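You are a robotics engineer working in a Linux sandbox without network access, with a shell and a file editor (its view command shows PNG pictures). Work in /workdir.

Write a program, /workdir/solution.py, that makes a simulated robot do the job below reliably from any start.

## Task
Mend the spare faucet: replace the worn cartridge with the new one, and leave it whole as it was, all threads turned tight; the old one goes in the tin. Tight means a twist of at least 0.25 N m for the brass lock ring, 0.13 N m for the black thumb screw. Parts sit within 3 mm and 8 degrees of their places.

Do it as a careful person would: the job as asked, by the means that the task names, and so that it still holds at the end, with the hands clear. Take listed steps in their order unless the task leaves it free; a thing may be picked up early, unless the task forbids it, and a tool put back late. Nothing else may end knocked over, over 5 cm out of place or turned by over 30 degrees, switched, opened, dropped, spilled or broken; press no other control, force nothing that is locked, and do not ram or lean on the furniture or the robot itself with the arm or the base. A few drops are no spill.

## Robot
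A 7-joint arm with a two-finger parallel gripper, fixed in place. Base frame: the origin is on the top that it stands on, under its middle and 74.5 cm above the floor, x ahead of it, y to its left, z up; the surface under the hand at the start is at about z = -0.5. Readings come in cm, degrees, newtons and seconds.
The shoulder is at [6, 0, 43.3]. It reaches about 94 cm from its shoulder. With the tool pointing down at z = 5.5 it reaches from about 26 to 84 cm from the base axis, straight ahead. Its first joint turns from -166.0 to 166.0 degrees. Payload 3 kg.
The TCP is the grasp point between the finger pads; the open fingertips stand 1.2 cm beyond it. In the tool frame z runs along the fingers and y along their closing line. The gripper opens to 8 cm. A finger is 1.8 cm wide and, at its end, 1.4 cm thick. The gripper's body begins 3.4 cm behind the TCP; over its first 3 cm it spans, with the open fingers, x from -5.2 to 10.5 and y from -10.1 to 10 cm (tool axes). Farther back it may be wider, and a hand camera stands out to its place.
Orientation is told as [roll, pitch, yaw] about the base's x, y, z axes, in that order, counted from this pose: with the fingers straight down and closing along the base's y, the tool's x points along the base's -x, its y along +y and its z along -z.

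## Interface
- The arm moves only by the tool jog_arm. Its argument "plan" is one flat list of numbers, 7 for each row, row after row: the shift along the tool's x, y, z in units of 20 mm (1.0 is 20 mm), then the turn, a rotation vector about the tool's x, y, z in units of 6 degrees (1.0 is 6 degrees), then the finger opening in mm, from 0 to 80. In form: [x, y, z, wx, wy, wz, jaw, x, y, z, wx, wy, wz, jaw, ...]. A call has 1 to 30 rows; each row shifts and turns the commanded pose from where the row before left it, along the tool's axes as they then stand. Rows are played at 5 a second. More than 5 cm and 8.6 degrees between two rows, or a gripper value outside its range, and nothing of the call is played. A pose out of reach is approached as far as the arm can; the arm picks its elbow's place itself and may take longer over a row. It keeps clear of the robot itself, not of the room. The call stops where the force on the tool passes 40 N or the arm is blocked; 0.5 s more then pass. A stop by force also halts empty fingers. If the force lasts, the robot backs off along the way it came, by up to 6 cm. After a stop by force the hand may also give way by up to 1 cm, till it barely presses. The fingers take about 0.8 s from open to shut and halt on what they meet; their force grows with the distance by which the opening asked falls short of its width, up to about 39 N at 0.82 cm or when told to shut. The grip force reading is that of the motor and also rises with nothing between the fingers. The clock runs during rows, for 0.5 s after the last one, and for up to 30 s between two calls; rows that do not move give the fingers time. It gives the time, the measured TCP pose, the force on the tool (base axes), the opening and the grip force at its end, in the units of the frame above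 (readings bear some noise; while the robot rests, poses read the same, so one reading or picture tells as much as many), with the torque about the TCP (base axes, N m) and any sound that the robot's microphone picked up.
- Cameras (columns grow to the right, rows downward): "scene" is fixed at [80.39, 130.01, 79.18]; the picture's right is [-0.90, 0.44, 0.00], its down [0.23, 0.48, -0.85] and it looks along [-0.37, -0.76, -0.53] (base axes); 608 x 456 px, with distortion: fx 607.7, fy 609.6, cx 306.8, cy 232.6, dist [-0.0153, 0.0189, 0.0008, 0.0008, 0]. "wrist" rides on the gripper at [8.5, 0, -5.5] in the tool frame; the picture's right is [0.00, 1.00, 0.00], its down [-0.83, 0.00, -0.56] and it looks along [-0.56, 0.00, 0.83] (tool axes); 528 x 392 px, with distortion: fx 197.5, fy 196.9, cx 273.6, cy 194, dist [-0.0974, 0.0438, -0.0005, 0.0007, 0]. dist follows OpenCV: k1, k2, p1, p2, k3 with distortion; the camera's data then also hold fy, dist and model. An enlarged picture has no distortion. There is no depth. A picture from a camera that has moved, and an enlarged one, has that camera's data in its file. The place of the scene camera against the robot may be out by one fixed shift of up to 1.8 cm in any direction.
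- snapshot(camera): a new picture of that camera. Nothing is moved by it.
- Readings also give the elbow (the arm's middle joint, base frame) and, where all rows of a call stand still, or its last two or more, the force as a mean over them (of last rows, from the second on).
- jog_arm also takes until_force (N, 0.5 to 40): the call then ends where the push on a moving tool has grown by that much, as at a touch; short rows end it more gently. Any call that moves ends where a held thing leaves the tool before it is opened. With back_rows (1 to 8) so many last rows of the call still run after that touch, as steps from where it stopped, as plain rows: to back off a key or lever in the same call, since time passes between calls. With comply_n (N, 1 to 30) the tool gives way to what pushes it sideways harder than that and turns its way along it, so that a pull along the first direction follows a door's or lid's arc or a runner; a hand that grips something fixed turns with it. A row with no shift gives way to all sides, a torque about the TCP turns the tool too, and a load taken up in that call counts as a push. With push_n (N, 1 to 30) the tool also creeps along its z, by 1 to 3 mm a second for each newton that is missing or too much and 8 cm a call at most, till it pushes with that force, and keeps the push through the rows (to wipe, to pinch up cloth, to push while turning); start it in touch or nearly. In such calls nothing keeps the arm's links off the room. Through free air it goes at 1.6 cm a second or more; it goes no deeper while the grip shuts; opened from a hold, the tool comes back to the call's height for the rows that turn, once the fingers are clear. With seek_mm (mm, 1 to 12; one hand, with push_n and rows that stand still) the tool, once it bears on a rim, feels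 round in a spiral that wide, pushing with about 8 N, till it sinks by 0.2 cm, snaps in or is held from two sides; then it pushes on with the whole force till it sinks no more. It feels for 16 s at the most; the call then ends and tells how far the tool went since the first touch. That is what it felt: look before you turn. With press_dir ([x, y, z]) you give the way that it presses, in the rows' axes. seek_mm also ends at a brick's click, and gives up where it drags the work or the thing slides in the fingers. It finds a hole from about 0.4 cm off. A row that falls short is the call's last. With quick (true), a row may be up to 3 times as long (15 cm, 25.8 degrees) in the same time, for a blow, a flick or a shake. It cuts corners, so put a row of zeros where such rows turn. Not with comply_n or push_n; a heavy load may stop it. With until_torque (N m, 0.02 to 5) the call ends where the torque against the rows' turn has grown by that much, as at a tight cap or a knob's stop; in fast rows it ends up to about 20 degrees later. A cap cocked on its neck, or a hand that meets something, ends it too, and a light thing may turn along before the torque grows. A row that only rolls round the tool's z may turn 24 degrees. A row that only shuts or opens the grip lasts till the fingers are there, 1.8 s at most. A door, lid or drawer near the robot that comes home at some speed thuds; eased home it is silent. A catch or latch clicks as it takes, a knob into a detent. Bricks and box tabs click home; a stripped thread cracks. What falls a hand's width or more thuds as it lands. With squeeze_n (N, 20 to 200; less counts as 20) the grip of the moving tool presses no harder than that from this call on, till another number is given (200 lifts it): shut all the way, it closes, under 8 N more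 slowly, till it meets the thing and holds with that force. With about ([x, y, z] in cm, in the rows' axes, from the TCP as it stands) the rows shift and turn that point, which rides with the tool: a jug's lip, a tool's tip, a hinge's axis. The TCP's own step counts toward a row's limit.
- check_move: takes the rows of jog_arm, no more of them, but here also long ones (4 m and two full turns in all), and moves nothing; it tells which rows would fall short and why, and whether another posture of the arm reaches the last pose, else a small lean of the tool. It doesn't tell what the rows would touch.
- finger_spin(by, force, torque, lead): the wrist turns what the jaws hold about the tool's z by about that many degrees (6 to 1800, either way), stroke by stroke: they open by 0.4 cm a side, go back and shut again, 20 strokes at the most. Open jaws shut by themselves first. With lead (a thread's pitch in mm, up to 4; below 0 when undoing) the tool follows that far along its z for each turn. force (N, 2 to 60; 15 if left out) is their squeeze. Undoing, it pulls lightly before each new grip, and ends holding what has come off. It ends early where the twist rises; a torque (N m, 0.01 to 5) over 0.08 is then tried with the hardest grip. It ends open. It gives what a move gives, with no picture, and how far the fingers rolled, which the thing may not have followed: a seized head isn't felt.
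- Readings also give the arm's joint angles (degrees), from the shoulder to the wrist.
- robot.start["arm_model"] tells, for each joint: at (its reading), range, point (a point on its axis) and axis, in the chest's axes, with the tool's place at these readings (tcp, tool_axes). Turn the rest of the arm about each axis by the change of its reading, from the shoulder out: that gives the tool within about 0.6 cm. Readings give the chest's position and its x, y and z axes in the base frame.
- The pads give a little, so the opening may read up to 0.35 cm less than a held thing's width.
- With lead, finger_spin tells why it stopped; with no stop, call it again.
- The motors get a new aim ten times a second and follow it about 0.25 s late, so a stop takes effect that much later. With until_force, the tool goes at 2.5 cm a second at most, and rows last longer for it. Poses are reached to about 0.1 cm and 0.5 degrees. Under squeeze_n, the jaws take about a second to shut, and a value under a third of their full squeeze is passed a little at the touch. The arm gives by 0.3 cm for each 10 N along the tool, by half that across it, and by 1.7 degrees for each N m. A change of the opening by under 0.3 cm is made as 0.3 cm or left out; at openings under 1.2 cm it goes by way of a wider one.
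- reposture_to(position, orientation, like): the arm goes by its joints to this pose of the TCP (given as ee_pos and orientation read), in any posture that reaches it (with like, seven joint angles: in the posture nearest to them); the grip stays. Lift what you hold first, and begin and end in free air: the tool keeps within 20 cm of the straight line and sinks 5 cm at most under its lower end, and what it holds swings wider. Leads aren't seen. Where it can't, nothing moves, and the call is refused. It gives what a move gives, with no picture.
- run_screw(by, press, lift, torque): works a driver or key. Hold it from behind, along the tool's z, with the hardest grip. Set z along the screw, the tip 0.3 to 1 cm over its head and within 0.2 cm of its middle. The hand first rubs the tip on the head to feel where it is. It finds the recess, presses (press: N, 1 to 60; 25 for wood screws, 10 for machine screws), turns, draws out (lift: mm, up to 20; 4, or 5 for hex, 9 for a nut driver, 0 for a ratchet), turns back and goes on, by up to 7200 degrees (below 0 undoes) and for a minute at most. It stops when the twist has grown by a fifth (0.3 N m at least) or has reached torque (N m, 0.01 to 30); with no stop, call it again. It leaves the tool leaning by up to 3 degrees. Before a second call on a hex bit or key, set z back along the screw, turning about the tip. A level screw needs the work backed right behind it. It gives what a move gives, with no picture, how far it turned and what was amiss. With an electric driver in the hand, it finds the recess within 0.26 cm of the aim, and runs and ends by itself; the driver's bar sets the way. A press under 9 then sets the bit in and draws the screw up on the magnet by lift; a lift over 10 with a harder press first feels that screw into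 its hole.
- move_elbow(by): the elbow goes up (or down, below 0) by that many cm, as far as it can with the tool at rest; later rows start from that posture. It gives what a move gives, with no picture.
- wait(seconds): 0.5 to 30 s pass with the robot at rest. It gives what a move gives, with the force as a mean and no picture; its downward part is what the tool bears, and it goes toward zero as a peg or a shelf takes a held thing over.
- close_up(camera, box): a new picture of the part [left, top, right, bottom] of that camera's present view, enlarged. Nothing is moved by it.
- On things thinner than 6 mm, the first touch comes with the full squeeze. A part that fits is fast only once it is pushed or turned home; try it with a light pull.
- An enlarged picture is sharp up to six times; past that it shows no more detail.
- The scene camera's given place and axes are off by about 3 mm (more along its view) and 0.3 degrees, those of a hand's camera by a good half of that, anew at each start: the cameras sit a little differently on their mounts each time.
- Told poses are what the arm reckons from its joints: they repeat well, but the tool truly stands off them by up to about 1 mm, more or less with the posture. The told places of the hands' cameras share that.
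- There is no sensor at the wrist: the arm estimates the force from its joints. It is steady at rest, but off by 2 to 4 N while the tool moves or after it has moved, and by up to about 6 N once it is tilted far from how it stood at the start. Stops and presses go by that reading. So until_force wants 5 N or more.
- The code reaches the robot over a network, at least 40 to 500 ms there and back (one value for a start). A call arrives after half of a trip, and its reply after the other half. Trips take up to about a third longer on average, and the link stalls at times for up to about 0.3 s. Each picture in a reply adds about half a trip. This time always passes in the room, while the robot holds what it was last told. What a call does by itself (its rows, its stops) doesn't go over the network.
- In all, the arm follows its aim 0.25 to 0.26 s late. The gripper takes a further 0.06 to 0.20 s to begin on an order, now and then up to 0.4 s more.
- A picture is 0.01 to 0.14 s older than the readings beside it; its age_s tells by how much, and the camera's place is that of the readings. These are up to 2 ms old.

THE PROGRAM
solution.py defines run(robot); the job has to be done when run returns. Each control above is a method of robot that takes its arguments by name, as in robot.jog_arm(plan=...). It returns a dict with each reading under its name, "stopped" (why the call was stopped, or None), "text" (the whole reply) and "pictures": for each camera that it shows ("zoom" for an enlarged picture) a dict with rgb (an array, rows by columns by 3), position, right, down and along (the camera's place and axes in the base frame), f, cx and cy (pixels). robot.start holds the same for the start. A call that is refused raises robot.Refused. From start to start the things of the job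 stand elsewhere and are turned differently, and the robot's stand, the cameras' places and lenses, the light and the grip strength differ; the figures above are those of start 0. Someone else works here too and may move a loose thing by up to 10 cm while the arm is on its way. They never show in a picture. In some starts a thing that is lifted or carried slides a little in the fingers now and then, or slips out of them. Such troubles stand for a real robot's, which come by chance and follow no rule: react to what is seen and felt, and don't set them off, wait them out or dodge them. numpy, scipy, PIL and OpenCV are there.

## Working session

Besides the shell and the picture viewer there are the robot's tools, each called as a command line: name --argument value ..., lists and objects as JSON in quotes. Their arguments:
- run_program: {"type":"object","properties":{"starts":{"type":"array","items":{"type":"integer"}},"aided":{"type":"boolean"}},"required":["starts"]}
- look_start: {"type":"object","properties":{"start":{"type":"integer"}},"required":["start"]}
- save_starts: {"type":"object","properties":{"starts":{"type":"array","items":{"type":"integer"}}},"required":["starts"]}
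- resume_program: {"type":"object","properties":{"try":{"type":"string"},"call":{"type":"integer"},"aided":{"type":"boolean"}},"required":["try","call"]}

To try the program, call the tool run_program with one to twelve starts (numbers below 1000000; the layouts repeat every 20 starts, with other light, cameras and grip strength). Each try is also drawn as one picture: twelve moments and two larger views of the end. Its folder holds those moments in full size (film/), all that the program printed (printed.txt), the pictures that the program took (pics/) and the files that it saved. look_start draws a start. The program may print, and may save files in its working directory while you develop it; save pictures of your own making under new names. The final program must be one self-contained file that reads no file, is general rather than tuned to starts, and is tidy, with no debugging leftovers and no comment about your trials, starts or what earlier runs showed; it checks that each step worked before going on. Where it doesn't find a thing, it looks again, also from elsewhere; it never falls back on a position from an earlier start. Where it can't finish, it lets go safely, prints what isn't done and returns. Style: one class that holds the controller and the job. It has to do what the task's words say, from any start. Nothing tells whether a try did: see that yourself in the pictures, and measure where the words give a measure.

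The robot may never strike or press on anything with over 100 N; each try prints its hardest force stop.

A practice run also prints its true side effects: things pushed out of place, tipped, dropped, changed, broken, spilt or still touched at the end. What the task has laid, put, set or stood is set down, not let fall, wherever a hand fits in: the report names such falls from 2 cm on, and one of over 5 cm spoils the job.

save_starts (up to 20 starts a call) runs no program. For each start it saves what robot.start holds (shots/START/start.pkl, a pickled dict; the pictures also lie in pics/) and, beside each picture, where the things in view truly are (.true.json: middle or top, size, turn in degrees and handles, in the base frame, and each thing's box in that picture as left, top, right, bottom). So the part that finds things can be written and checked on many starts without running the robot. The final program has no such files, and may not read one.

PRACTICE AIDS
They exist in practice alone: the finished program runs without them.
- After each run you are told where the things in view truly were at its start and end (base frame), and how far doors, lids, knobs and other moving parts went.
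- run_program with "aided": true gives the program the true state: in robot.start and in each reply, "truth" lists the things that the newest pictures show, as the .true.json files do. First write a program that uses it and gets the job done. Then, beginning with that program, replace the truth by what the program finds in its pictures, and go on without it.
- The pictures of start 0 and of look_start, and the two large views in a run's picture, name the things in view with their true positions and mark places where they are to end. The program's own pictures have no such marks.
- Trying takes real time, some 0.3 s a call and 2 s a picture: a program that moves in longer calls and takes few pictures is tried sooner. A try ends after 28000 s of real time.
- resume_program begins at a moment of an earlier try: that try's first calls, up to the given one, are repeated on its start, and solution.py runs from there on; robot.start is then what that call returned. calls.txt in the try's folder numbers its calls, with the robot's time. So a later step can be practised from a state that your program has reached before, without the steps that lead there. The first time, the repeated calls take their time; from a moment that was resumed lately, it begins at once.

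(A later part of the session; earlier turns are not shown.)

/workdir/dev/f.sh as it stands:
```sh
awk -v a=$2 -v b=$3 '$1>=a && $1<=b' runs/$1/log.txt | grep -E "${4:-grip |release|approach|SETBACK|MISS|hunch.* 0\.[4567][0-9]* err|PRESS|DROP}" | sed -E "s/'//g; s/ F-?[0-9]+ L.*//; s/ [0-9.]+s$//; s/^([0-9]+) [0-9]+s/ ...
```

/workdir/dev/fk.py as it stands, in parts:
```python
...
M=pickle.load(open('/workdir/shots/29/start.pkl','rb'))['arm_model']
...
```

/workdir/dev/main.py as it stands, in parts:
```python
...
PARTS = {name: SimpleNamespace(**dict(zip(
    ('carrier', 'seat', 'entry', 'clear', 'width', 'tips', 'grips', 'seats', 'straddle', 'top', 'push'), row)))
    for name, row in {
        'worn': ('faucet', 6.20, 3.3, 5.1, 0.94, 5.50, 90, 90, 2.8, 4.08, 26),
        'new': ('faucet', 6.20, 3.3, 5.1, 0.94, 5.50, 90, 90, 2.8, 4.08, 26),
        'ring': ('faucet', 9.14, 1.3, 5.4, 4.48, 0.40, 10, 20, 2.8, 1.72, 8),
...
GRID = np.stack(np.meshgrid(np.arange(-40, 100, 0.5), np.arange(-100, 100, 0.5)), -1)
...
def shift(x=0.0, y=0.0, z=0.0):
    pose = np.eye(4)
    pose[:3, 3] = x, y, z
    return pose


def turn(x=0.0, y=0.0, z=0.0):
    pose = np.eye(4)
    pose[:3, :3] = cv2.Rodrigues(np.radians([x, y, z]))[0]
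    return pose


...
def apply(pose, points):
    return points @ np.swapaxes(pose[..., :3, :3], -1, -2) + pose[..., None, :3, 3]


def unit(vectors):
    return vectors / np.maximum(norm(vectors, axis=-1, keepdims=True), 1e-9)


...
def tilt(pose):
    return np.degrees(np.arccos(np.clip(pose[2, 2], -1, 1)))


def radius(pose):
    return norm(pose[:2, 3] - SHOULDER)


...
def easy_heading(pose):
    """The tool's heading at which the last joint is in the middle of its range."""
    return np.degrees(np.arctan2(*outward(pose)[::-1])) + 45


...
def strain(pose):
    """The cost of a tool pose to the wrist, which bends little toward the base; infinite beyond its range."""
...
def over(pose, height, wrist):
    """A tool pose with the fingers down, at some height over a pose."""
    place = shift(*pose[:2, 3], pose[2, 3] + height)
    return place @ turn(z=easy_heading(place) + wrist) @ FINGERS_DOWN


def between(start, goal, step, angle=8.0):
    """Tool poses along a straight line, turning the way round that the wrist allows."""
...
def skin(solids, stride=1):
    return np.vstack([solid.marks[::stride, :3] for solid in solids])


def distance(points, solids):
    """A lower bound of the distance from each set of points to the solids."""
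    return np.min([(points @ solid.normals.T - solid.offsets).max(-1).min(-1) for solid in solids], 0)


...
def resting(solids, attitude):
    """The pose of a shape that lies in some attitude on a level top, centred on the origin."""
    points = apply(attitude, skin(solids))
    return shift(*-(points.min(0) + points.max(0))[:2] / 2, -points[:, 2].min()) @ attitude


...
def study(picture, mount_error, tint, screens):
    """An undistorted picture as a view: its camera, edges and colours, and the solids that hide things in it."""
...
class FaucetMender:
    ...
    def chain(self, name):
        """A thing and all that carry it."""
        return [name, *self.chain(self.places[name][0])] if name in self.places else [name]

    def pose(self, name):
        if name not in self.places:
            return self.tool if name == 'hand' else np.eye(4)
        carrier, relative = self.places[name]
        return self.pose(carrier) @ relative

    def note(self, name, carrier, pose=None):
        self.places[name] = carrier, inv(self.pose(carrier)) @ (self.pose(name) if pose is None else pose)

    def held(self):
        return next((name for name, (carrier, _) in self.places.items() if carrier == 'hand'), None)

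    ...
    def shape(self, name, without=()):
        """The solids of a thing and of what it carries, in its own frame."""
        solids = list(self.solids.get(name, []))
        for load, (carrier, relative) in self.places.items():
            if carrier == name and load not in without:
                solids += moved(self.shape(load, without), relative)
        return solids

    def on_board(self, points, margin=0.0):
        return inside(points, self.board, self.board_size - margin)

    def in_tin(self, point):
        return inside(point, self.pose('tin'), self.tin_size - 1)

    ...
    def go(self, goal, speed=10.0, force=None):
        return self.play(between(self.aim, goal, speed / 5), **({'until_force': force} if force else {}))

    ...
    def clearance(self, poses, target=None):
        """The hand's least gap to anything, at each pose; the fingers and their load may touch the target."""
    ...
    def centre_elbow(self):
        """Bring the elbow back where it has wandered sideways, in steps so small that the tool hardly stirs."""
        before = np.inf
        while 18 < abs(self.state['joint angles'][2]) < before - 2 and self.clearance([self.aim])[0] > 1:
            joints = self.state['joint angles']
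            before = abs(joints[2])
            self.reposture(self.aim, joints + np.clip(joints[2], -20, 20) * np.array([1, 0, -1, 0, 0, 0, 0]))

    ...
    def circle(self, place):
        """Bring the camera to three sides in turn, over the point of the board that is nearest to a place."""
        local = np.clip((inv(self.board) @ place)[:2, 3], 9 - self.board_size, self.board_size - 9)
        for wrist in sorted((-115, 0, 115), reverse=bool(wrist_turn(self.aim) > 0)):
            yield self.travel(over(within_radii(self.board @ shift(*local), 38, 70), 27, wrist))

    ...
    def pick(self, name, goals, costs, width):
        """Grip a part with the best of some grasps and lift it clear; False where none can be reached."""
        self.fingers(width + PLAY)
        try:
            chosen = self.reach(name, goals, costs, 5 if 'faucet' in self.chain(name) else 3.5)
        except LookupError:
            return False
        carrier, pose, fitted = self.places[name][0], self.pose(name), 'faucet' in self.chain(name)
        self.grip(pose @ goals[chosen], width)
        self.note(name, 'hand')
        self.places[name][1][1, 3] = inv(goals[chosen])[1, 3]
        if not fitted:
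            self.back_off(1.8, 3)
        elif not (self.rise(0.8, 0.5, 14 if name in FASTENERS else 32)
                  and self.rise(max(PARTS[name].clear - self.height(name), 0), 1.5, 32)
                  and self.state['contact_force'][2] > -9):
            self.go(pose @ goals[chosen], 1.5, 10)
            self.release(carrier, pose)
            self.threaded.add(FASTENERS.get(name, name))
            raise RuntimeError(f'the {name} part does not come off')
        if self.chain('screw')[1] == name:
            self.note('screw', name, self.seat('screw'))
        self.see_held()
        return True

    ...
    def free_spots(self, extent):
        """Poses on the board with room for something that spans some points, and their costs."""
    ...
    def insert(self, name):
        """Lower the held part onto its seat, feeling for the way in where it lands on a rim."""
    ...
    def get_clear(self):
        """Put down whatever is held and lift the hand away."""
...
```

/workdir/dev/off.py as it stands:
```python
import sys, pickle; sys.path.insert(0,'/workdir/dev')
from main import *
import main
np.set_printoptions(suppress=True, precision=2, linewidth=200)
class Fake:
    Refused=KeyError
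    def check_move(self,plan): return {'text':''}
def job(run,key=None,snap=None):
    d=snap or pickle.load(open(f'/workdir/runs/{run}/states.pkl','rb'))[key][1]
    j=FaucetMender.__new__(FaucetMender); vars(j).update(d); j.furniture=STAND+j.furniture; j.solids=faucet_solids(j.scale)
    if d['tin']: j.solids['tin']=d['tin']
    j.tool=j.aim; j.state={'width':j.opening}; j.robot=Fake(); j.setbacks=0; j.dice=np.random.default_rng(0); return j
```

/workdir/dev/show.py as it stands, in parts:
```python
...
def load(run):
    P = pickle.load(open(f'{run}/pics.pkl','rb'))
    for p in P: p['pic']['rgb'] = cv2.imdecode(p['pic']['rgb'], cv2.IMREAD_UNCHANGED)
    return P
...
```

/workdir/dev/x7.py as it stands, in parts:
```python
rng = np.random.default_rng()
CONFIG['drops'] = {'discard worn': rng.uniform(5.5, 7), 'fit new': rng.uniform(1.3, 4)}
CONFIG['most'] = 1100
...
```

run_program --starts '[2,7,18,46,8,9,10,11,12,13,14,15]' --aided true

```text
start 2: the program ran to its end; ended at 1078 s after 595 calls; force stops 0; side effects: none; picture: runs/044_start2/film.png
truly, at the start (base frame, cm): new cartridge middle [51.4, 17.1, 3.8], turned 82.0 degrees; tap lever middle [54.6, 31.7, 13.1], turned -141.0 degrees; chrome dome middle [56.6, 29.2, 10.3], turned -141.0 degrees; black thumb screw middle [56.6, 29.2, 13.6], turned -141.0 degrees; scrap top [67.7, 49.6, 0.8], turned -141.0 degrees; tap leaflet middle [69.7, 10.2, 13.1], turned -140.0 degrees
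truly, at the end (base frame, cm): new cartridge middle [56.8, 28.9, 9.8], turned -143.0 degrees; tap lever middle [37.0, 29.6, 1.7], turned 173.0 degrees; brass lock ring middle [54.4, 46.0, 1.2], turned 148.0 degrees; chrome dome middle [27.9, 24.8, 1.8], turned 174.0 degrees; black thumb screw middle [36.5, 26.5, 2.2], turned -150.0 degrees; worn cartridge middle [65.9, 48.4, 4.2], turned -97.0 degrees; scrap top [67.6, 49.6, 0.8], turned -141.0 degrees; spare faucet middle [54.9, 31.3, 5.2], turned -142.0 degrees; tap parts board middle [53.4, 33.3, 0.0], turned -141.0 degrees; tap leaflet middle [69.7, 10.2, 13.1], turned -140.0 degrees; tin middle [67.6, 49.6, 1.8], turned -141.0 degrees

start 7: the program ran to its end; ended at 1278 s after 688 calls; force stops 0; side effects: bt worn was dropped, not set down; picture: runs/044_start7/film.png
truly, at the start (base frame, cm): new cartridge middle [42.2, 12.8, 4.3], turned 106.0 degrees; tap lever middle [50.6, 25.5, 13.9], turned -143.0 degrees; chrome dome middle [52.6, 22.9, 11.1], turned -143.0 degrees; black thumb screw middle [52.6, 22.9, 14.6], turned 8.0 degrees; scrap top [63.1, 42.0, 1.2], turned -143.0 degrees; spare faucet middle [50.7, 25.4, 5.8], turned -143.0 degrees; tap parts board middle [49.4, 27.1, 0.3], turned -143.0 degrees
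truly, at the end (base frame, cm): new cartridge middle [42.2, 12.8, 4.3], turned 106.0 degrees; tap lever middle [32.5, 23.9, 2.2], turned -98.0 degrees; brass lock ring middle [49.3, 38.7, 1.6], turned -156.0 degrees; chrome dome middle [37.8, 30.3, 2.2], turned -168.0 degrees; black thumb screw middle [35.8, 23.4, 2.7], turned -21.0 degrees; worn cartridge middle [60.5, 29.8, 2.4], turned 82.0 degrees; scrap top [63.1, 42.2, 1.2], turned -144.0 degrees; spare faucet middle [50.7, 25.4, 5.8], turned -144.0 degrees; tin middle [63.1, 42.2, 2.0], turned -144.0 degrees; tap parts board middle [49.4, 27.1, 0.3], turned -143.0 degrees; tap leaflet middle [67.6, 2.3, 13.1], turned -155.0 degrees
Not done (the fingers missed a part): put the worn cartridge in the tin; fit the new cartridge; fit the lock ring; tighten the lock ring; fit the dome; fit the lever; fit the thumb screw; tighten the thumb screw

start 18: the program ran to its end; ended at 1430 s after 664 calls; force stops 0; side effects: none; picture: runs/044_start18/film.png
truly, at the start (base frame, cm): new cartridge middle [42.4, 3.1, 3.6], turned 171.0 degrees; tap lever middle [56.0, 13.5, 13.1], turned -166.0 degrees; chrome dome middle [56.8, 10.4, 10.2], turned -166.0 degrees; black thumb screw middle [56.8, 10.4, 13.6], turned -166.0 degrees; scrap top [74.8, 24.2, 0.4], turned -166.0 degrees; spare faucet middle [56.1, 13.4, 5.0], turned -166.0 degrees; tap parts board middle [55.6, 15.5, -0.4], turned -166.0 degrees
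truly, at the end (base frame, cm): new cartridge middle [56.8, 10.2, 9.7], turned -167.0 degrees; tap lever middle [37.4, 18.8, 1.4], turned -121.0 degrees; brass lock ring middle [44.7, 22.7, 0.9], turned -107.0 degrees; chrome dome middle [60.3, 26.3, 1.4], turned 146.0 degrees; black thumb screw middle [40.2, 17.1, 1.9], turned 164.0 degrees; worn cartridge middle [74.9, 24.3, 3.9], turned 59.0 degrees; scrap top [74.8, 24.2, 0.4], turned -166.0 degrees; spare faucet middle [56.1, 13.2, 5.0], turned -167.0 degrees; tap parts board middle [55.6, 15.5, -0.4], turned -166.0 degrees; tap leaflet middle [55.0, -12.9, 13.2], turned -165.0 degrees; tin middle [74.8, 24.2, 1.3], turned -166.0 degrees

start 46: the program ran to its end; ended at 833 s after 414 calls; force stops 0; side effects: none; picture: runs/044_start46/film.png
truly, at the start (base frame, cm): new cartridge middle [30.3, 30.7, 3.3], turned 91.0 degrees; tap lever middle [35.4, 40.3, 12.5], turned -125.0 degrees; chrome dome middle [38.0, 38.4, 9.8], turned -125.0 degrees; black thumb screw middle [38.0, 38.4, 13.2], turned 169.0 degrees; scrap top [42.5, 60.8, 0.3], turned -125.0 degrees; spare faucet middle [35.6, 40.2, 4.7], turned -125.0 degrees; tap parts board middle [33.7, 41.5, -0.5], turned -125.0 degrees
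truly, at the end (base frame, cm): new cartridge middle [38.1, 38.4, 9.3], turned -35.0 degrees; tap lever middle [15.0, 32.0, 1.2], turned -36.0 degrees; brass lock ring middle [22.0, 41.7, 0.8], turned 21.0 degrees; chrome dome middle [30.2, 53.3, 1.3], turned -80.0 degrees; black thumb screw middle [16.9, 34.5, 1.7], turned -173.0 degrees; worn cartridge middle [42.5, 60.9, 3.7], turned -35.0 degrees; scrap top [42.5, 60.8, 0.3], turned -125.0 degrees; spare faucet middle [35.7, 40.1, 4.7], turned -126.0 degrees; tap parts board middle [33.7, 41.5, -0.5], turned -125.0 degrees; tap leaflet middle [57.7, 21.1, 11.8], turned -127.0 degrees; tin middle [42.5, 60.8, 1.2], turned -125.0 degrees

start 8: the program ran to its end; ended at 1253 s after 691 calls; force stops 0; side effects: none; picture: runs/044_start8/film.png
truly, at the start (base frame, cm): new cartridge middle [33.9, 27.0, 4.3], turned 116.0 degrees; tap lever middle [48.2, 40.5, 14.2], turned -139.0 degrees; chrome dome middle [50.4, 38.0, 11.2], turned -139.0 degrees; black thumb screw middle [50.4, 38.0, 14.7], turned -139.0 degrees; scrap top [59.7, 58.5, 1.1], turned -139.0 degrees; spare faucet middle [48.3, 40.4, 5.8], turned -139.0 degrees; tap parts board middle [46.9, 42.1, 0.2], turned -139.0 degrees
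truly, at the end (base frame, cm): new cartridge middle [32.8, 29.6, 2.3], turned -95.0 degrees; tap lever middle [23.5, 34.5, 2.1], turned 131.0 degrees; brass lock ring middle [45.9, 54.3, 1.6], turned -13.0 degrees; chrome dome middle [35.1, 39.4, 2.1], turned 177.0 degrees; black thumb screw middle [21.0, 32.3, 2.6], turned 56.0 degrees; worn cartridge middle [58.0, 57.1, 4.7], turned -49.0 degrees; scrap top [59.7, 58.5, 1.1], turned -139.0 degrees; spare faucet middle [48.3, 40.4, 5.8], turned -139.0 degrees; tap parts board middle [46.8, 42.1, 0.2], turned -139.0 degrees; tap leaflet middle [65.3, 21.0, 12.9], turned -139.0 degrees; tin middle [59.7, 58.5, 2.1], turned -139.0 degrees
Not done (the fingers missed a part): fit the new cartridge; fit the lock ring; tighten the lock ring; fit the dome; fit the lever; fit the thumb screw; tighten the thumb screw

start 9: the program ran to its end; ended at 2070 s after 1101 calls; force stops 0; side effects: none; picture: runs/044_start9/film.png
truly, at the start (base frame, cm): new cartridge middle [28.6, -1.7, 3.9], turned 163.0 degrees; tap lever middle [46.3, 8.6, 13.2], turned -169.0 degrees; chrome dome middle [46.8, 5.5, 10.3], turned -169.0 degrees; black thumb screw middle [46.8, 5.5, 13.7], turned -169.0 degrees; scrap top [65.0, 17.8, 0.8], turned -169.0 degrees; tap leaflet middle [47.9, -19.5, 13.0], turned -172.0 degrees; spare faucet middle [46.3, 8.4, 5.3], turned -169.0 degrees; tap parts board middle [45.9, 10.5, 0.0], turned -169.0 degrees
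truly, at the end (base frame, cm): new cartridge middle [28.7, -1.7, 3.9], turned 163.0 degrees; tap lever middle [32.8, 16.9, 1.8], turned -80.0 degrees; brass lock ring middle [61.0, 7.8, 1.3], turned -136.0 degrees; chrome dome middle [52.8, 20.6, 1.8], turned 146.0 degrees; black thumb screw middle [36.0, 17.5, 2.3], turned -34.0 degrees; worn cartridge middle [68.9, 9.3, 2.0], turned 55.0 degrees; scrap top [65.0, 17.9, 0.8], turned -169.0 degrees; spare faucet middle [46.3, 8.4, 5.3], turned -170.0 degrees; tap parts board middle [45.9, 10.5, 0.0], turned -169.0 degrees; tap leaflet middle [47.9, -19.5, 13.0], turned -172.0 degrees; tin middle [65.0, 17.9, 1.7], turned -169.0 degrees

start 10: the program ran to its end; ended at 2407 s after 1101 calls; force stops 0; side effects: bt worn was dropped, not set down; picture: runs/044_start10/film.png
truly, at the start (base frame, cm): new cartridge middle [11.0, 34.8, 3.6], turned -148.0 degrees; tap lever middle [8.9, 48.4, 13.5], turned -102.0 degrees; chrome dome middle [12.3, 47.7, 10.6], turned -102.0 degrees; black thumb screw middle [12.3, 47.7, 14.2], turned -110.0 degrees; scrap top [7.5, 70.6, 0.4], turned -102.0 degrees; spare faucet middle [9.1, 48.3, 5.1], turned -102.0 degrees; tap parts board middle [6.9, 48.8, -0.5], turned -102.0 degrees
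truly, at the end (base frame, cm): new cartridge middle [10.9, 34.7, 3.6], turned -148.0 degrees; tap lever middle [-3.7, 34.6, 1.4], turned -57.0 degrees; brass lock ring middle [-3.2, 42.7, 0.8], turned -85.0 degrees; chrome dome middle [1.4, 60.2, 1.4], turned -102.0 degrees; black thumb screw middle [-0.9, 36.4, 1.9], turned -136.0 degrees; worn cartridge middle [5.5, 56.3, 1.6], turned 105.0 degrees; scrap top [7.5, 70.5, 0.4], turned -102.0 degrees; spare faucet middle [9.1, 48.3, 5.1], turned -102.0 degrees; tap parts board middle [6.9, 48.8, -0.5], turned -102.0 degrees; tap leaflet middle [32.7, 36.3, 12.5], turned -104.0 degrees; tin middle [7.5, 70.5, 1.3], turned -102.0 degrees

start 11: the program ran to its end; ended at 669 s after 402 calls; force stops 0; side effects: none; picture: runs/044_start11/film.png
truly, at the start (base frame, cm): new cartridge middle [43.1, 17.2, 3.7], turned 125.0 degrees; tap lever middle [47.4, 28.9, 13.3], turned -142.0 degrees; chrome dome middle [49.4, 26.3, 10.5], turned -142.0 degrees; black thumb screw middle [49.4, 26.3, 14.0], turned -85.0 degrees; scrap top [59.9, 45.7, 0.5], turned -142.0 degrees; spare faucet middle [47.5, 28.7, 5.2], turned -142.0 degrees; tap parts board middle [46.2, 30.4, -0.3], turned -142.0 degrees
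truly, at the end (base frame, cm): new cartridge middle [49.4, 26.0, 9.9], turned 125.0 degrees; tap lever middle [28.1, 25.4, 1.5], turned -97.0 degrees; brass lock ring middle [33.1, 32.0, 1.0], turned -109.0 degrees; chrome dome middle [47.5, 42.9, 1.5], turned 173.0 degrees; black thumb screw middle [31.4, 25.1, 2.0], turned 22.0 degrees; worn cartridge middle [59.9, 45.6, 4.1], turned 172.0 degrees; scrap top [59.9, 45.6, 0.5], turned -142.0 degrees; spare faucet middle [47.5, 28.5, 5.2], turned -144.0 degrees; tap parts board middle [46.2, 30.4, -0.3], turned -142.0 degrees; tin middle [59.9, 45.6, 1.4], turned -142.0 degrees; tap leaflet middle [68.0, 4.6, 12.8], turned -140.0 degrees

start 12: the program ran to its end; ended at 1779 s after 939 calls; force stops 1, the hardest at 40 N; side effects: none; picture: runs/044_start12/film.png
truly, at the start (base frame, cm): new cartridge middle [17.0, 26.5, 3.7], turned -163.0 degrees; tap lever middle [16.2, 44.2, 13.0], turned -101.0 degrees; chrome dome middle [19.4, 43.6, 10.2], turned -101.0 degrees; black thumb screw middle [19.4, 43.6, 13.7], turned -38.0 degrees; scrap top [14.3, 65.0, 0.6], turned -101.0 degrees; spare faucet middle [16.4, 44.2, 5.1], turned -101.0 degrees; tap parts board middle [14.2, 44.6, -0.2], turned -101.0 degrees; tin middle [14.3, 65.0, 1.5], turned -101.0 degrees
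truly, at the end (base frame, cm): new cartridge middle [19.4, 43.7, 9.7], turned 169.0 degrees; tap lever middle [2.1, 30.6, 1.5], turned -11.0 degrees; brass lock ring middle [10.8, 32.9, 1.0], turned 14.0 degrees; chrome dome middle [6.8, 54.1, 1.6], turned -145.0 degrees; black thumb screw middle [2.8, 33.7, 2.0], turned -100.0 degrees; worn cartridge middle [14.1, 64.9, 4.1], turned -101.0 degrees; scrap top [14.2, 65.0, 0.6], turned -101.0 degrees; spare faucet middle [16.4, 44.2, 5.1], turned -101.0 degrees; tap parts board middle [14.2, 44.6, -0.2], turned -101.0 degrees; tap leaflet middle [40.1, 34.8, 12.4], turned -97.0 degrees; tin middle [14.2, 65.0, 1.5], turned -101.0 degrees

start 13: the program ran to its end; ended at 859 s after 429 calls; force stops 0; side effects: none; picture: runs/044_start13/film.png
truly, at the start (base frame, cm): new cartridge middle [32.0, 13.5, 3.9], turned -140.0 degrees; tap lever middle [42.6, 27.5, 13.3], turned -142.0 degrees; chrome dome middle [44.6, 24.9, 10.5], turned -142.0 degrees; black thumb screw middle [44.6, 24.9, 14.0], turned -70.0 degrees; scrap top [55.6, 45.1, 0.8], turned -142.0 degrees; spare faucet middle [42.7, 27.3, 5.3], turned -142.0 degrees; tap parts board middle [41.3, 29.1, -0.1], turned -142.0 degrees; tap leaflet middle [53.3, 1.8, 13.4], turned -137.0 degrees
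truly, at the end (base frame, cm): new cartridge middle [44.6, 24.8, 10.0], turned -143.0 degrees; tap lever middle [25.3, 26.6, 1.7], turned -97.0 degrees; brass lock ring middle [56.2, 32.7, 1.2], turned -100.0 degrees; chrome dome middle [41.6, 41.7, 1.8], turned -97.0 degrees; black thumb screw middle [28.6, 26.2, 2.2], turned 39.0 degrees; worn cartridge middle [55.6, 45.2, 4.3], turned -97.0 degrees; scrap top [55.6, 45.1, 0.8], turned -142.0 degrees; spare faucet middle [42.7, 27.2, 5.3], turned -143.0 degrees; tap parts board middle [41.3, 29.1, -0.1], turned -142.0 degrees; tap leaflet middle [53.3, 1.8, 13.4], turned -137.0 degrees; tin middle [55.6, 45.1, 1.8], turned -142.0 degrees

start 14: the program ran to its end; ended at 1995 s after 1101 calls; force stops 0; side effects: none; picture: runs/044_start14/film.png
truly, at the start (base frame, cm): new cartridge middle [46.0, 16.6, 3.7], turned -3.0 degrees; tap lever middle [54.0, 21.9, 13.1], turned -145.0 degrees; chrome dome middle [55.9, 19.3, 10.3], turned -145.0 degrees; black thumb screw middle [55.9, 19.3, 13.8], turned 174.0 degrees; scrap top [68.2, 39.0, 0.6], turned -145.0 degrees; spare faucet middle [54.1, 21.8, 5.2], turned -145.0 degrees; tap parts board middle [52.9, 23.5, -0.2], turned -145.0 degrees; tin middle [68.2, 39.0, 1.5], turned -145.0 degrees; tap leaflet middle [69.1, -2.4, 13.7], turned -154.0 degrees
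truly, at the end (base frame, cm): new cartridge middle [42.9, 10.7, 1.8], turned 79.0 degrees; tap lever middle [36.5, 23.4, 1.6], turned 124.0 degrees; brass lock ring middle [36.0, 13.4, 1.1], turned 141.0 degrees; chrome dome middle [54.5, 35.8, 1.6], turned 169.0 degrees; black thumb screw middle [33.8, 21.5, 2.1], turned -131.0 degrees; worn cartridge middle [68.2, 38.9, 4.1], turned -98.0 degrees; scrap top [68.2, 39.0, 0.6], turned -145.0 degrees; spare faucet middle [54.1, 21.7, 5.2], turned -145.0 degrees; tap parts board middle [52.8, 23.5, -0.2], turned -145.0 degrees; tap leaflet middle [69.1, -2.4, 13.7], turned -154.0 degrees; tin middle [68.2, 39.0, 1.5], turned -145.0 degrees

start 15: the program ran to its end; ended at 1173 s after 561 calls; force stops 1, the hardest at 40 N; side effects: none; picture: runs/044_start15/film.png
truly, at the start (base frame, cm): new cartridge middle [53.3, 7.5, 4.0], turned 175.0 degrees; tap lever middle [56.4, 21.3, 13.3], turned -148.0 degrees; chrome dome middle [58.1, 18.6, 10.5], turned -148.0 degrees; black thumb screw middle [58.1, 18.6, 13.8], turned -148.0 degrees; scrap top [70.9, 37.4, 1.0], turned -148.0 degrees; spare faucet middle [56.5, 21.2, 5.4], turned -148.0 degrees; tap leaflet middle [68.0, -4.6, 12.9], turned -153.0 degrees; tap parts board middle [55.3, 23.0, 0.2], turned -148.0 degrees
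truly, at the end (base frame, cm): new cartridge middle [58.1, 18.5, 10.0], turned 31.0 degrees; tap lever middle [40.6, 19.7, 1.9], turned -148.0 degrees; brass lock ring middle [57.1, 34.7, 1.5], turned -37.0 degrees; black thumb screw middle [42.2, 17.0, 2.4], turned -143.0 degrees; worn cartridge middle [70.9, 37.5, 4.4], turned 167.0 degrees; scrap top [70.9, 37.4, 1.0], turned -147.0 degrees; spare faucet middle [56.5, 21.1, 5.4], turned -148.0 degrees; tap parts board middle [55.3, 23.0, 0.2], turned -147.0 degrees; tap leaflet middle [68.0, -4.6, 12.9], turned -153.0 degrees; tin middle [70.9, 37.4, 1.9], turned -147.0 degrees
```

```bash
cd /workdir && P="grip |release|SETBACK|DRAG|NOGRASP|DROP|approach [0-9]{3}|STOP"; for s in 7 8; do echo "# $s"; n=$(grep DROP runs/044_start$s/log.txt | tail -1 | cut -d' ' -f1); bash dev/f.sh 044_start$s $n 2000 "$P" 100 | head -14; done; for s in 9 10 14; do echo "# $s"; n=$(grep DROP runs/044_start$s/log.txt | tail -1| cut -d' ' -f1); bash dev/f.sh 044_start$s $n 2000 "$P" 100 | head -26; done
```

```text
# 7
346 DROP worn [ -0.35 -11.14 18.26]
346 !! SETBACK a part slipped out of the fingers [discard, set_down, approach, approach, travel, pla
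391 NOGRASP worn 52 [0.2, -0.1, 0.6]
398 approach 1728 wrist -101 lean 15 gap [0.32] at [ -3.23 -14.69] r 66
401 grip worn 4.62 0.0 [ 0.39 -0.01 -1.07] [-0.4, -0.2, 0.5] -116.0
401 !! SETBACK the fingers met something on their way to a part [discard, take, pick, pick, grip, gr
448 NOGRASP worn 52 [0.1, -0.5, -0.1]
454 approach 1728 wrist -101 lean 5 gap [0.42] at [ -3.04 -14.6 ] r 66
458 grip worn 3.184 36.6 [-0.09 -0.04 -0.05] [0.2, -0.5, 0.3] -115.0
470 release worn room dz 0.079 [-1.1, -0.5, 1.4] tilt 90
521 grip worn 1.255 35.9 [-0.1 -0.05 -0.11] [-0.6, -0.4, 1.4] 81.0
521 !! SETBACK the fingers missed a part [discard, take, pick, pick, grip, grip] [19.1, 80.0, 4.6, 4
575 grip worn 1.255 36.1 [ 0.1 0.01 -0.13] [-1.1, -0.5, 0.0] 82.0
575 !! SETBACK the fingers missed a part [discard, take, pick, pick, grip, grip] [26.4, 78.7, -9.7, 
# 8
361 DROP new [-5.6 0.08 18.21]
361 !! SETBACK a part slipped out of the fingers [fit, insert, reach, approach, approach, travel, pl
403 NOGRASP new 52 [0.9, 0.3, 0.4]
408 approach 1728 wrist -103 lean 5 gap [0.3] at [ 0.52 11.15] r 48
412 grip new 3.193 42.1 [ 0.14 -0.01 0.01] [-0.3, 0.0, 0.9] 79.0
421 approach 288 wrist 84 lean 5 gap [1.96] at [-0.13 18.62] r 40
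425 release new room dz -0.093 [0.2, 0.4, 1.7] tilt 90
480 grip new 1.257 42.0 [-0.09 -0.07 -0.03] [-0.5, -1.6, 1.5] -94.0
480 !! SETBACK the fingers missed a part [fit, take, pick, pick, grip, grip] [39.8, 44.6, -2.8, 120.
531 grip new 1.277 41.7 [ 0.07 -0.06 0.04] [0.7, 1.2, 0.6] -94.0
531 !! SETBACK the fingers missed a part [fit, take, pick, pick, grip, grip] [36.7, 44.7, -0.1, 120.
582 grip new 1.277 41.6 [ 0.09 -0.02 0.11] [0.2, 0.5, 1.7] -95.0
582 !! SETBACK the fingers missed a part [fit, take, pick, pick, grip, grip] [34.7, 44.6, 1.8, 121.4
635 grip new 1.257 42.4 [-0.04 -0.01 -0.03] [0.4, -0.2, 1.7] -95.0
# 9
306 DROP worn [ 3.5 -19.91 17.79]
306 !! SETBACK a part slipped out of the fingers [discard, set_down, approach, approach, travel, pla
364 NOGRASP worn 52 [-3.7, -1.3, -0.3]
369 approach 1728 wrist -85 lean 18 gap [0.33] at [ 3.57 -10.18] r 52
373 grip worn 3.171 34.8 [ 0.15 0.05 -0.03] [-2.1, -2.1, 1.0] -114.0
387 release worn room dz -0.027 [-2.6, -1.1, 1.3] tilt 90
431 NOGRASP worn 52 [-1.8, 0.5, 0.8]
443 approach 1728 wrist 107 lean 35 gap [0.91] at [ -5.06 -24.57] r 66
447 grip worn 3.213 34.7 [0.15 0.01 0.06] [-1.3, 0.4, 1.8] 70.0
474 !! SETBACK there is no place for the worn part [discard, take, park] [10.0, 91.3, -22.9, 25.6, 3
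555 release worn lost dz 0.0 [0.3, 0.7, 2.8] tilt 86
646 NOGRASP worn 52 [-0.5, -1.4, -1.0]
651 approach 1728 wrist 107 lean 35 gap [0.34] at [ -5.72 -25.07] r 66
655 grip worn 3.213 35.3 [-0.2 -0.07 0.05] [-0.6, 0.8, 0.6] 70.0
666 !! SETBACK there is no place for the worn part [discard, take, park] [-0.3, 82.7, 10.5, 39.7, 2.
677 release worn lost dz 0.0 [-1.2, -0.6, 2.5] tilt 90
768 NOGRASP worn 52 [-1.9, 0.0, -0.3]
773 approach 1728 wrist 107 lean 30 gap [0.59] at [ -5.73 -25.06] r 66
777 grip worn 3.171 35.0 [ 0.11 0.02 -0.09] [-1.6, -0.5, 1.3] 70.0
796 release worn room dz -0.068 [-2.6, -1.6, 2.3] tilt 90
841 NOGRASP worn 52 [-3.4, -1.0, 1.2]
848 approach 1728 wrist 92 lean 30 gap [0.53] at [ -5.41 -22.61] r 64
852 grip worn 3.213 35.4 [-0.02 0.05 0.05] [-2.8, 0.7, 0.6] 55.0
871 release worn room dz -0.08 [-1.4, -0.3, 2.6] tilt 90
916 NOGRASP worn 52 [-3.2, -0.8, 1.6]
923 approach 1728 wrist 92 lean 30 gap [0.61] at [ -5.36 -22.3 ] r 63
# 10
304 DROP worn [ 1.75 -16.78 18.76]
304 !! SETBACK a part slipped out of the fingers [discard, set_down, approach, approach, travel, pla
350 NOGRASP worn 52 [-0.7, 0.2, -0.1]
351 NOGRASP worn 1728 [-0.7, 0.3, -0.1]
351 DRAG worn [ 5.13 -8.22 1.77]
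399 DRAG to [ 5.12 -8.22 1.75]
400 NOGRASP worn 52 [-0.2, -0.9, 1.1]
401 NOGRASP worn 1728 [-0.2, -0.8, 1.1]
401 DRAG worn [ 5.12 -8.22 1.75]
449 DRAG to [ 5.11 -8.24 1.77]
450 NOGRASP worn 52 [-1.2, 0.5, 0.0]
451 NOGRASP worn 1728 [-1.2, 0.6, 0.1]
451 DRAG worn [ 5.11 -8.24 1.77]
498 DRAG to [ 5.1 -8.24 1.77]
499 NOGRASP worn 52 [-0.9, -0.3, -0.1]
500 NOGRASP worn 1728 [-0.8, -0.3, -0.1]
500 DRAG worn [ 5.1 -8.24 1.77]
547 DRAG to [ 5.04 -8.25 1.77]
548 NOGRASP worn 52 [-1.0, -0.5, 0.3]
549 NOGRASP worn 1728 [-1.0, -0.5, 0.3]
549 DRAG worn [ 5.04 -8.25 1.77]
597 DRAG to [ 4.88 -8.38 1.77]
598 NOGRASP worn 52 [-0.5, -0.9, 1.0]
599 NOGRASP worn 1728 [-0.6, -0.9, 1.0]
599 DRAG worn [ 4.88 -8.38 1.77]
649 DRAG to [ 4.87 -8.36 1.77]
# 14
381 DROP new [-5.12 -0.24 17.92]
381 !! SETBACK a part slipped out of the fingers [fit, insert, reach, approach, approach, travel, pl
435 NOGRASP new 52 [-1.2, 2.3, -1.8]
440 approach 1728 wrist -13 lean 10 gap [2.29] at [-3.31 11.78] r 41
444 grip new 3.183 36.7 [ 0.04 -0.04 0.11] [-1.9, 1.1, -2.0] -38.0
454 release new room dz -0.104 [-0.7, 0.4, 0.6] tilt 90
496 NOGRASP new 52 [-1.6, 1.1, -3.4]
503 approach 1728 wrist 105 lean 25 gap [0.86] at [-2.7 13.36] r 39
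507 grip new 3.214 35.8 [-0.09 0.03 0.09] [-0.8, 0.0, -1.2] 79.0
519 release new room dz -0.099 [-1.5, 0.9, -0.3] tilt 90
562 NOGRASP new 52 [-2.8, 1.7, -3.6]
569 approach 1728 wrist 104 lean 25 gap [0.89] at [-2.47 13.35] r 39
573 grip new 3.214 36.0 [-0.09 0.04 0.1 ] [0.2, 0.1, -2.6] 80.0
585 release new room dz -0.14 [-0.9, 0.7, 0.1] tilt 90
629 NOGRASP new 52 [-1.4, 0.4, -1.8]
637 approach 1728 wrist 104 lean 25 gap [0.91] at [-2.66 13.28] r 40
641 grip new 3.214 35.6 [-0.07 -0. 0.08] [-1.1, -0.1, -1.2] 79.0
653 release new room dz -0.069 [-0.9, 1.4, -2.1] tilt 90
697 NOGRASP new 52 [-0.3, 1.9, -2.6]
705 approach 1728 wrist 104 lean 25 gap [0.97] at [-2.67 13.21] r 40
709 grip new 3.214 36.4 [ 0. -0. 0.05] [0.8, 0.6, -2.4] 79.0
720 release new room dz -0.056 [-1.2, 1.4, -1.3] tilt 90
765 NOGRASP new 52 [-0.9, 0.4, -1.7]
773 approach 1728 wrist 105 lean 25 gap [0.97] at [-2.73 13.27] r 40
777 grip new 3.214 35.5 [-0.02 0.02 0.03] [0.6, 1.7, 0.7] 80.0
789 release new room dz -0.078 [-0.1, 1.4, -0.8] tilt 90
```

```bash
cd /workdir && bash dev/f.sh 044_start9 447 474 "check" 150 | cut -d'(' -f2- | cut -c1-60 | sort | uniq -c | sort -rn | head -5; bash dev/f.sh 044_start14 507 519 "check|approach" 150;  bash dev/f.sh 044_start10 351 365 "." 150 | head; sed -n 351,360p runs/044_start10/calls.txt; cat > /tmp/b.py <<'E'
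import sys; sys.path.insert(0,'dev')
from off import *
def snapjob(run,test):
    P=pickle.load(open(f'runs/{run}/pics.pkl','rb')); S=pickle.load(open(f'runs/{run}/states.pkl','rb'))
    out=[]
    for p in P:
        if 'snap' in p and test(p):
            s=dict(p['snap']); s['furniture']=S['remove lever'][1]['furniture']; j=job(run,snap=s); j.state={'width':p['width']}; j.tool=p['tool']
            pic=dict(p['pic']); pic['rgb']=cv2.imdecode(pic['rgb'],-1); j.pic=pic; j.args=p['args']; out.append(j)
    return out
if __name__=='__main__':
  for run,name in (('044_start14','new'),('044_start9','worn')):
    J=snapjob(run,lambda p:p['tag']=='wide' and p['snap']['places'][name][0]=='hand' and p['width']>3)
    j=J[1]; j.look=lambda:study(j.pic,*j.args,[])
    spots,costs=j.free_spots([[0,0,0]]); print(len(spots),sorted({tuple((inv(j.board)@s)[:2,3].round().tolist()+[round(radius(s))]) for s in spots}))
    way = turn(z=np.degrees(np.arctan2(*j.places[name][1][2, 1::-1])))
    for angle in (0,8):
        G=spots @ resting(j.solids[name], way @ turn(y=angle) @ inv(way))@inv(j.places[name][1])
        st=np.array([strain(g) for g in G]); c=j.clearance(G); print(angle,180-tilt(G[0]),G[0][2,3]-j.floor,(st<np.inf).sum(),(c>.3).sum(),c.max(),((st<np.inf)&(c>.3)).sum())
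E
python3 /tmp/b.py; cp /tmp/b.py dev/snap.py
```

```text
      6 row 1: the arm is stretched; short by 23.7 cm and 0.0 degree
      6 row 1: the arm is stretched; short by 21.2 cm and 0.0 degree
      2 row 5: the arm is stretched; short by 0.1 cm and 27.0 degree
      2 row 5: the arm is stretched; short by 0.1 cm and 16.0 degree
      1 row 6: the arm is stretched; short by 15.3 cm and 0.0 degree
515 approach 72 wrist 104 lean 26 gap [0.72] at [-2.49 13.37] r 39
351 NOGRASP worn 1728 [-0.7, 0.3, -0.1]
351 DRAG worn [ 5.13 -8.22 1.77]
356 approach 19 wrist 30 lean 0 gap [1.19] at [ 1.8 -6.76] r 56
351 729.8 s jog_arm
352 731.5 s jog_arm
353 731.9 s check_move
354 735.4 s jog_arm
355 742.3 s jog_arm
356 745.6 s jog_arm
357 749.2 s jog_arm
358 753.0 s jog_arm
359 754.5 s jog_arm
360 754.9 s check_move
72 [(-5.0, -13.0, 65), (-5.0, 11.0, 42), (-5.0, 13.0, 40), (-5.0, 15.0, 38), (-3.0, 11.0, 42), (-3.0, 13.0, 40), (-1.0, 11.0, 41), (1.0, -11.0, 63), (1.0, 11.0, 41)]
0 64.22112278355723 3.2645924962720567 25 1 0.3112597195514461 0
8 56.22112278355725 3.3258814797071423 26 5 1.1918323138042473 0
48 [(-5.0, -24.0, 66), (-5.0, -22.0, 64), (-5.0, 12.0, 30), (-3.0, 12.0, 30), (-1.0, 12.0, 30), (1.0, 12.0, 30)]
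0 54.99216616672575 3.6066738008945625 18 5 0.6795501199724043 3
8 46.99216616672575 3.6442329194231324 19 8 0.855516627672054 3
```

```bash
cd /workdir && python3 -c "
import sys; sys.path.insert(0,'dev')
from fk import *
np.set_printoptions(suppress=True,precision=2,linewidth=200)
for k in M: print(k,np.array(M[k]).tolist())
"; grep -h "check would" runs/04*/log.txt | sed -E 's/.*\(row [0-9]+: ([^;]*);.*/\1/' | cut -c1-60 | sort | uniq -c | sort -rn | head -12; nproc
```

```text
at [36.2, -30.73, 2.9, 157.51, 1.84, 53.23, 37.54]
range [[-164.0, 164.0], [-99.0, 99.0], [-164.0, 164.0], [6.0, 174.0], [-164.0, 164.0], [-33.0, 179.0], [-209.0, 119.0]]
point [[6.0, 0.0, 0.0], [6.0, 0.0, 0.0], [-7.03, -9.54, 27.17], [-1.56, -5.02, 31.38], [26.56, 16.96, 14.98], [26.56, 16.96, 14.98], [33.53, 22.32, 4.28]]
axis [[0.0, 0.0, 1.0], [-0.5906, 0.807, 0.0], [-0.4124, -0.3018, 0.8596], [-0.6249, 0.7803, -0.0258], [0.6346, 0.4884, -0.5989], [-0.61, 0.7924, -0.0002], [-0.0002, -0.0004, -1.0]]
slides [False, False, False, False, False, False, False]
tcp [33.53, 22.32, -5.72]
tool_axes [[-1.0, -0.0009, 0.0002], [-0.0009, 1.0, -0.0004], [-0.0002, -0.0004, -1.0]]
    540 the arm is stretched
    317 joint 5, 6 at its end (1 is at the shoulder)
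    124 joint 6, 7 at its end (1 is at the shoulder)
     43 joint 5, 6, 7 at its end (1 is at the shoulder)
     10 the arm would meet the robot's body
      4 joint 2, 7 at its end (1 is at the shoulder)
2
```

```bash
cd /workdir && cat > dev/sim.py <<'E'
"""sim.py name count [seed]: kinematic trial of recoveries"""
import sys, glob, time; sys.path.insert(0,'/workdir/dev')
from off import *
from fk import M
AX=np.array(M['axis']); PT=np.array(M['point']); AT=np.array(M['at']); RG=np.array(M['range'])
E=np.eye(4); E[:3,:3]=np.array(M['tool_axes']).T; E[:3,3]=M['tcp']
def fkj(q):
    T=shift(z=43.3); A=[];P=[]
    for a,p,d in zip(AX,PT,np.radians(q-AT)):
        A.append(T[:3,:3]@a); P.append(T[:3,:3]@p+T[:3,3]); G=np.eye(4); r=G[:3,:3]=cv2.Rodrigues(a*d)[0]; G[:3,3]=p-r@p; T=T@G
    T=T@E; A=np.array(A); return T,np.r_[np.radians(np.cross(A,T[:3,3]-P)).T,A.T]
def ik(G,q,n=6):
    for _ in range(n):
        T,J=fkj(q); e=np.r_[G[:3,3]-T[:3,3],np.degrees(cv2.Rodrigues(G[:3,:3]@T[:3,:3].T)[0].ravel())]
        if abs(e).max()<0.15: return q,True
        d=J.T@np.linalg.solve(J@J.T+1e-4*np.eye(6),e); out=(q+d<RG[:,0])|(q+d>RG[:,1])
        if out.any(): J=J*~out; d=J.T@np.linalg.solve(J@J.T+1e-4*np.eye(6),e)
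        q=np.clip(q+d*min(1,25/abs(d).max()),*RG.T)
    return q,False
class Sim(FaucetMender):
    def follow(self,poses):
        q=np.array(self.state['joint angles'])
        for p in poses:
            q,ok=ik(p,q,8)
            if not ok: return q,False
        return q,True
    def reachable(self,stops):
        self.checks+=1
        return self.follow([p for a,b in zip([self.aim,*stops],stops) for p in between(a,b,4,10)])[1]
    def play(self,poses,**o):
        q,ok=self.follow(poses)
        if not ok: raise RuntimeError(f'out of reach {q}')
        self.state['joint angles']=q; self.aim=self.tool=poses[-1]; return True
    def reposture(self,pose,like):
        q,ok=ik(pose,np.array(like,float),30)
        if ok: self.state['joint angles']=q; self.aim=self.tool=pose
    def fingers(self,o,squeeze=200): self.opening=o; self.state['width']=o
    def grip(self,goal,width,squeeze=200): self.go(goal); self.opening=0; self.state['width']=width; self.story.append(f'grip{width:.1f}@{180-tilt(goal):.0f}')
    def look(self,*a): return None
    def see_standing(self,n): return True
    def see_held(self): return True
    def see_tin(self): return True
    def release(self,carrier,pose):
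        n=self.held(); self.go(pose@inv(self.places[n][1])); self.story.append(f'set{tilt(pose):.0f}@{180-tilt(self.aim):.0f}'); super().release(carrier,pose)
    def find(self,n):
        if n not in PARTS: return
        p=self.pose(n); t=tilt(p); c=apply(p,skin(self.solids[n])); c=(c.min(0)+c.max(0))/2
        if self.in_tin(c[:2]): return
        if t>1:
            ax=unit(np.cross([0,0,1],p[:3,2])); new=0 if t<80 else 90 if t<120 else 180
            att=turn(*ax*(new-t))@p; att[:3,3]=0
            self.note(n,'room',shift(*c[:2],self.floor)@resting(self.solids[n],att))
        for _ in self.circle(p): pass
    def drag(self,n): self.story.append('drag'); super().drag(n)
main.chart=lambda v,h: np.ones((11,*GRID.shape[:2]))
def trial(name,seed,verbose=False):
    rng=np.random.default_rng(seed); key='discard worn' if name=='worn' else 'fit '+name
    R=[r for r in sorted(glob.glob('/workdir/runs/0[34]*/states.pkl')) if 38<=int(r.split('/')[3][:3])<=44]
    while True:
        r=R[rng.integers(len(R))].split('/')[3]
        try: j=job(r,key)
        except (KeyError,EOFError): continue
        if all(tilt(j.pose(n))<5 and 'lost' not in j.chain(n) for n in PARTS if n!=name): break
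    j.__class__=Sim; j.story=[]; j.checks=0; j.troubles=RuntimeError,LookupError; j.threaded=set(); j.state['contact_force']=[0,0,0]
    j.reposture(over(j.pose('faucet'),27,0),[easy_heading(j.pose('faucet'))-45,0,0,130,0,40,0])
    j.note(name,'lost')
    if name=='lever': j.note('screw','lost')
    while True:
        t={'worn':90,'new':90,'screw':rng.choice([90,180]),'lever':180}.get(name) or rng.choice([90,180])
        a=rng.uniform(0,6.3); d=rng.uniform(7,20)
        p=j.pose('faucet')@shift(d*np.cos(a),d*np.sin(a))@resting(j.solids[name],turn(z=rng.uniform(0,360))@turn(y=t)); pts=apply(p,skin(j.solids[name]))
        if j.on_board(pts[:,:2],0.5).all() and distance(pts,j.shape('room'))>0 and 24<radius(p)<80: break
    j.note(name,'room',p); t0=time.time()
    def step(n):
        try: (j.discard if name=='worn' else j.take)(n)
        except j.troubles as e: j.story.append('!'+str(e)[:22]); raise
    if verbose: return j,step
    ok=False
    for j.setbacks in range(2):
        try:
            if j.setbacks: j.get_clear()
            step(name); ok=True; break
        except j.troubles: pass
    print('OK ' if ok else 'BAD',seed,r,(inv(j.pose('faucet'))@p)[:2,3].round(),f'r{radius(p):.0f}',' '.join(j.story)[:170],j.checks,f'{time.time()-t0:.0f}s',flush=True)
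if __name__=='__main__':
    s=int(sys.argv[3]) if len(sys.argv)>3 else 0
    for seed in range(s,s+int(sys.argv[2])): trial(sys.argv[1],seed)
E
export OMP_NUM_THREADS=1; timeout 500 python3 dev/sim.py new 12 > /tmp/s1.txt 2>&1 & timeout 500 python3 dev/sim.py new 12 12 > /tmp/s2.txt 2>&1; wait; cut -c1-150 /tmp/s1.txt /tmp/s2.txt
```

```text
BAD 0 044_start14 [-4.  7.] r48 drag grip3.2@15 set90@15 grip3.2@35 set90@35 grip3.2@35 set90@35 grip3.2@35 set90@35 grip3.2@35 set90@35 grip3.2@35 se
OK  1 041_start55 [7. 6.] r48 grip3.2@20 set8@62 grip0.9@0 6 1s
BAD 2 044_start13 [-8. 15.] r33 grip3.2@5 set90@5 grip3.2@15 set90@15 grip3.2@15 set90@15 grip3.2@15 set90@15 grip3.2@15 set90@15 grip3.2@15 set90@15 
BAD 3 044_start12 [ 4. 19.] r27 grip3.2@35 set90@35 grip3.2@35 set90@35 grip3.2@35 set90@35 grip3.2@35 set90@35 grip3.2@35 set90@35 grip3.2@35 set90@3
OK  4 042_start6 [ 7. -8.] r58 grip3.1@15 set90@15 grip0.9@38 set0@52 grip0.9@0 8 2s
OK  5 042_start3 [ 10. -10.] r61 drag drag drag drag drag drag drag !the new part cannot be drag grip3.2@15 set90@15 grip3.2@30 set0@60 grip0.9@0 40 8
OK  6 041_start55 [-4. -7.] r63 grip3.2@15 set90@0 grip3.2@25 set8@57 grip0.9@0 11 3s
OK  7 042_start18 [  2. -13.] r65 grip3.2@20 set90@20 grip3.2@5 set90@5 grip3.2@30 set8@52 grip0.9@0 16 3s
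BAD 8 042_start5 [11.  3.] r44 drag !no clear way within re drag !no clear way within re 0 1s
OK  9 044_start15 [-6. 11.] r46 drag grip3.2@5 set90@5 grip0.9@38 set0@52 grip0.9@0 12 2s
OK  10 044_start11 [  3. -10.] r60 drag drag drag grip3.3@30 set90@30 grip3.3@35 set0@55 grip0.9@0 20 4s
BAD 11 044_start11 [13. -0.] r51 drag !no clear way within re drag !no clear way within re 0 1s
OK  12 042_start18 [ 8. -6.] r58 drag grip3.2@18 set90@10 grip3.2@35 set0@55 grip0.9@0 12 3s
OK  13 044_start18 [10. 10.] r43 drag grip3.2@35 set0@55 grip0.9@0 7 2s
OK  14 044_start13 [ -3. -15.] r61 grip3.2@18 set90@10 grip3.2@30 set0@60 grip0.9@0 8 2s
OK  15 044_start46 [  1. -11.] r61 drag grip3.2@20 set8@62 grip0.9@0 10 2s
OK  16 044_start13 [12.  9.] r38 grip3.2@10 set90@10 grip3.2@25 set0@65 grip0.9@0 8 2s
OK  17 042_start6 [17.  5.] r47 grip3.1@5 !there is no place for  set90@5 grip0.9@38 set0@52 grip0.9@10 8 19s
OK  18 044_start18 [ -5. -12.] r64 grip3.2@5 set90@5 grip3.2@30 set8@52 grip0.9@0 11 3s
OK  19 042_start17 [ 6. -5.] r61 drag drag drag grip3.2@25 set8@57 grip0.9@0 18 3s
OK  20 044_start18 [-2. -9.] r61 grip3.2@18 set90@10 grip0.9@40 set0@52 grip0.9@0 8 2s
OK  21 041_start48 [ 5. 21.] r38 grip1.0@38 set0@52 grip1.0@0 3 1s
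OK  22 041_start47 [10. -9.] r61 drag drag drag grip3.3@0 set90@0 grip0.9@38 set0@52 grip0.9@0 20 5s
OK  23 042_start4 [  5. -11.] r69 grip3.2@0 set90@0 grip3.2@25 set0@65 grip0.9@0 8 3s
```

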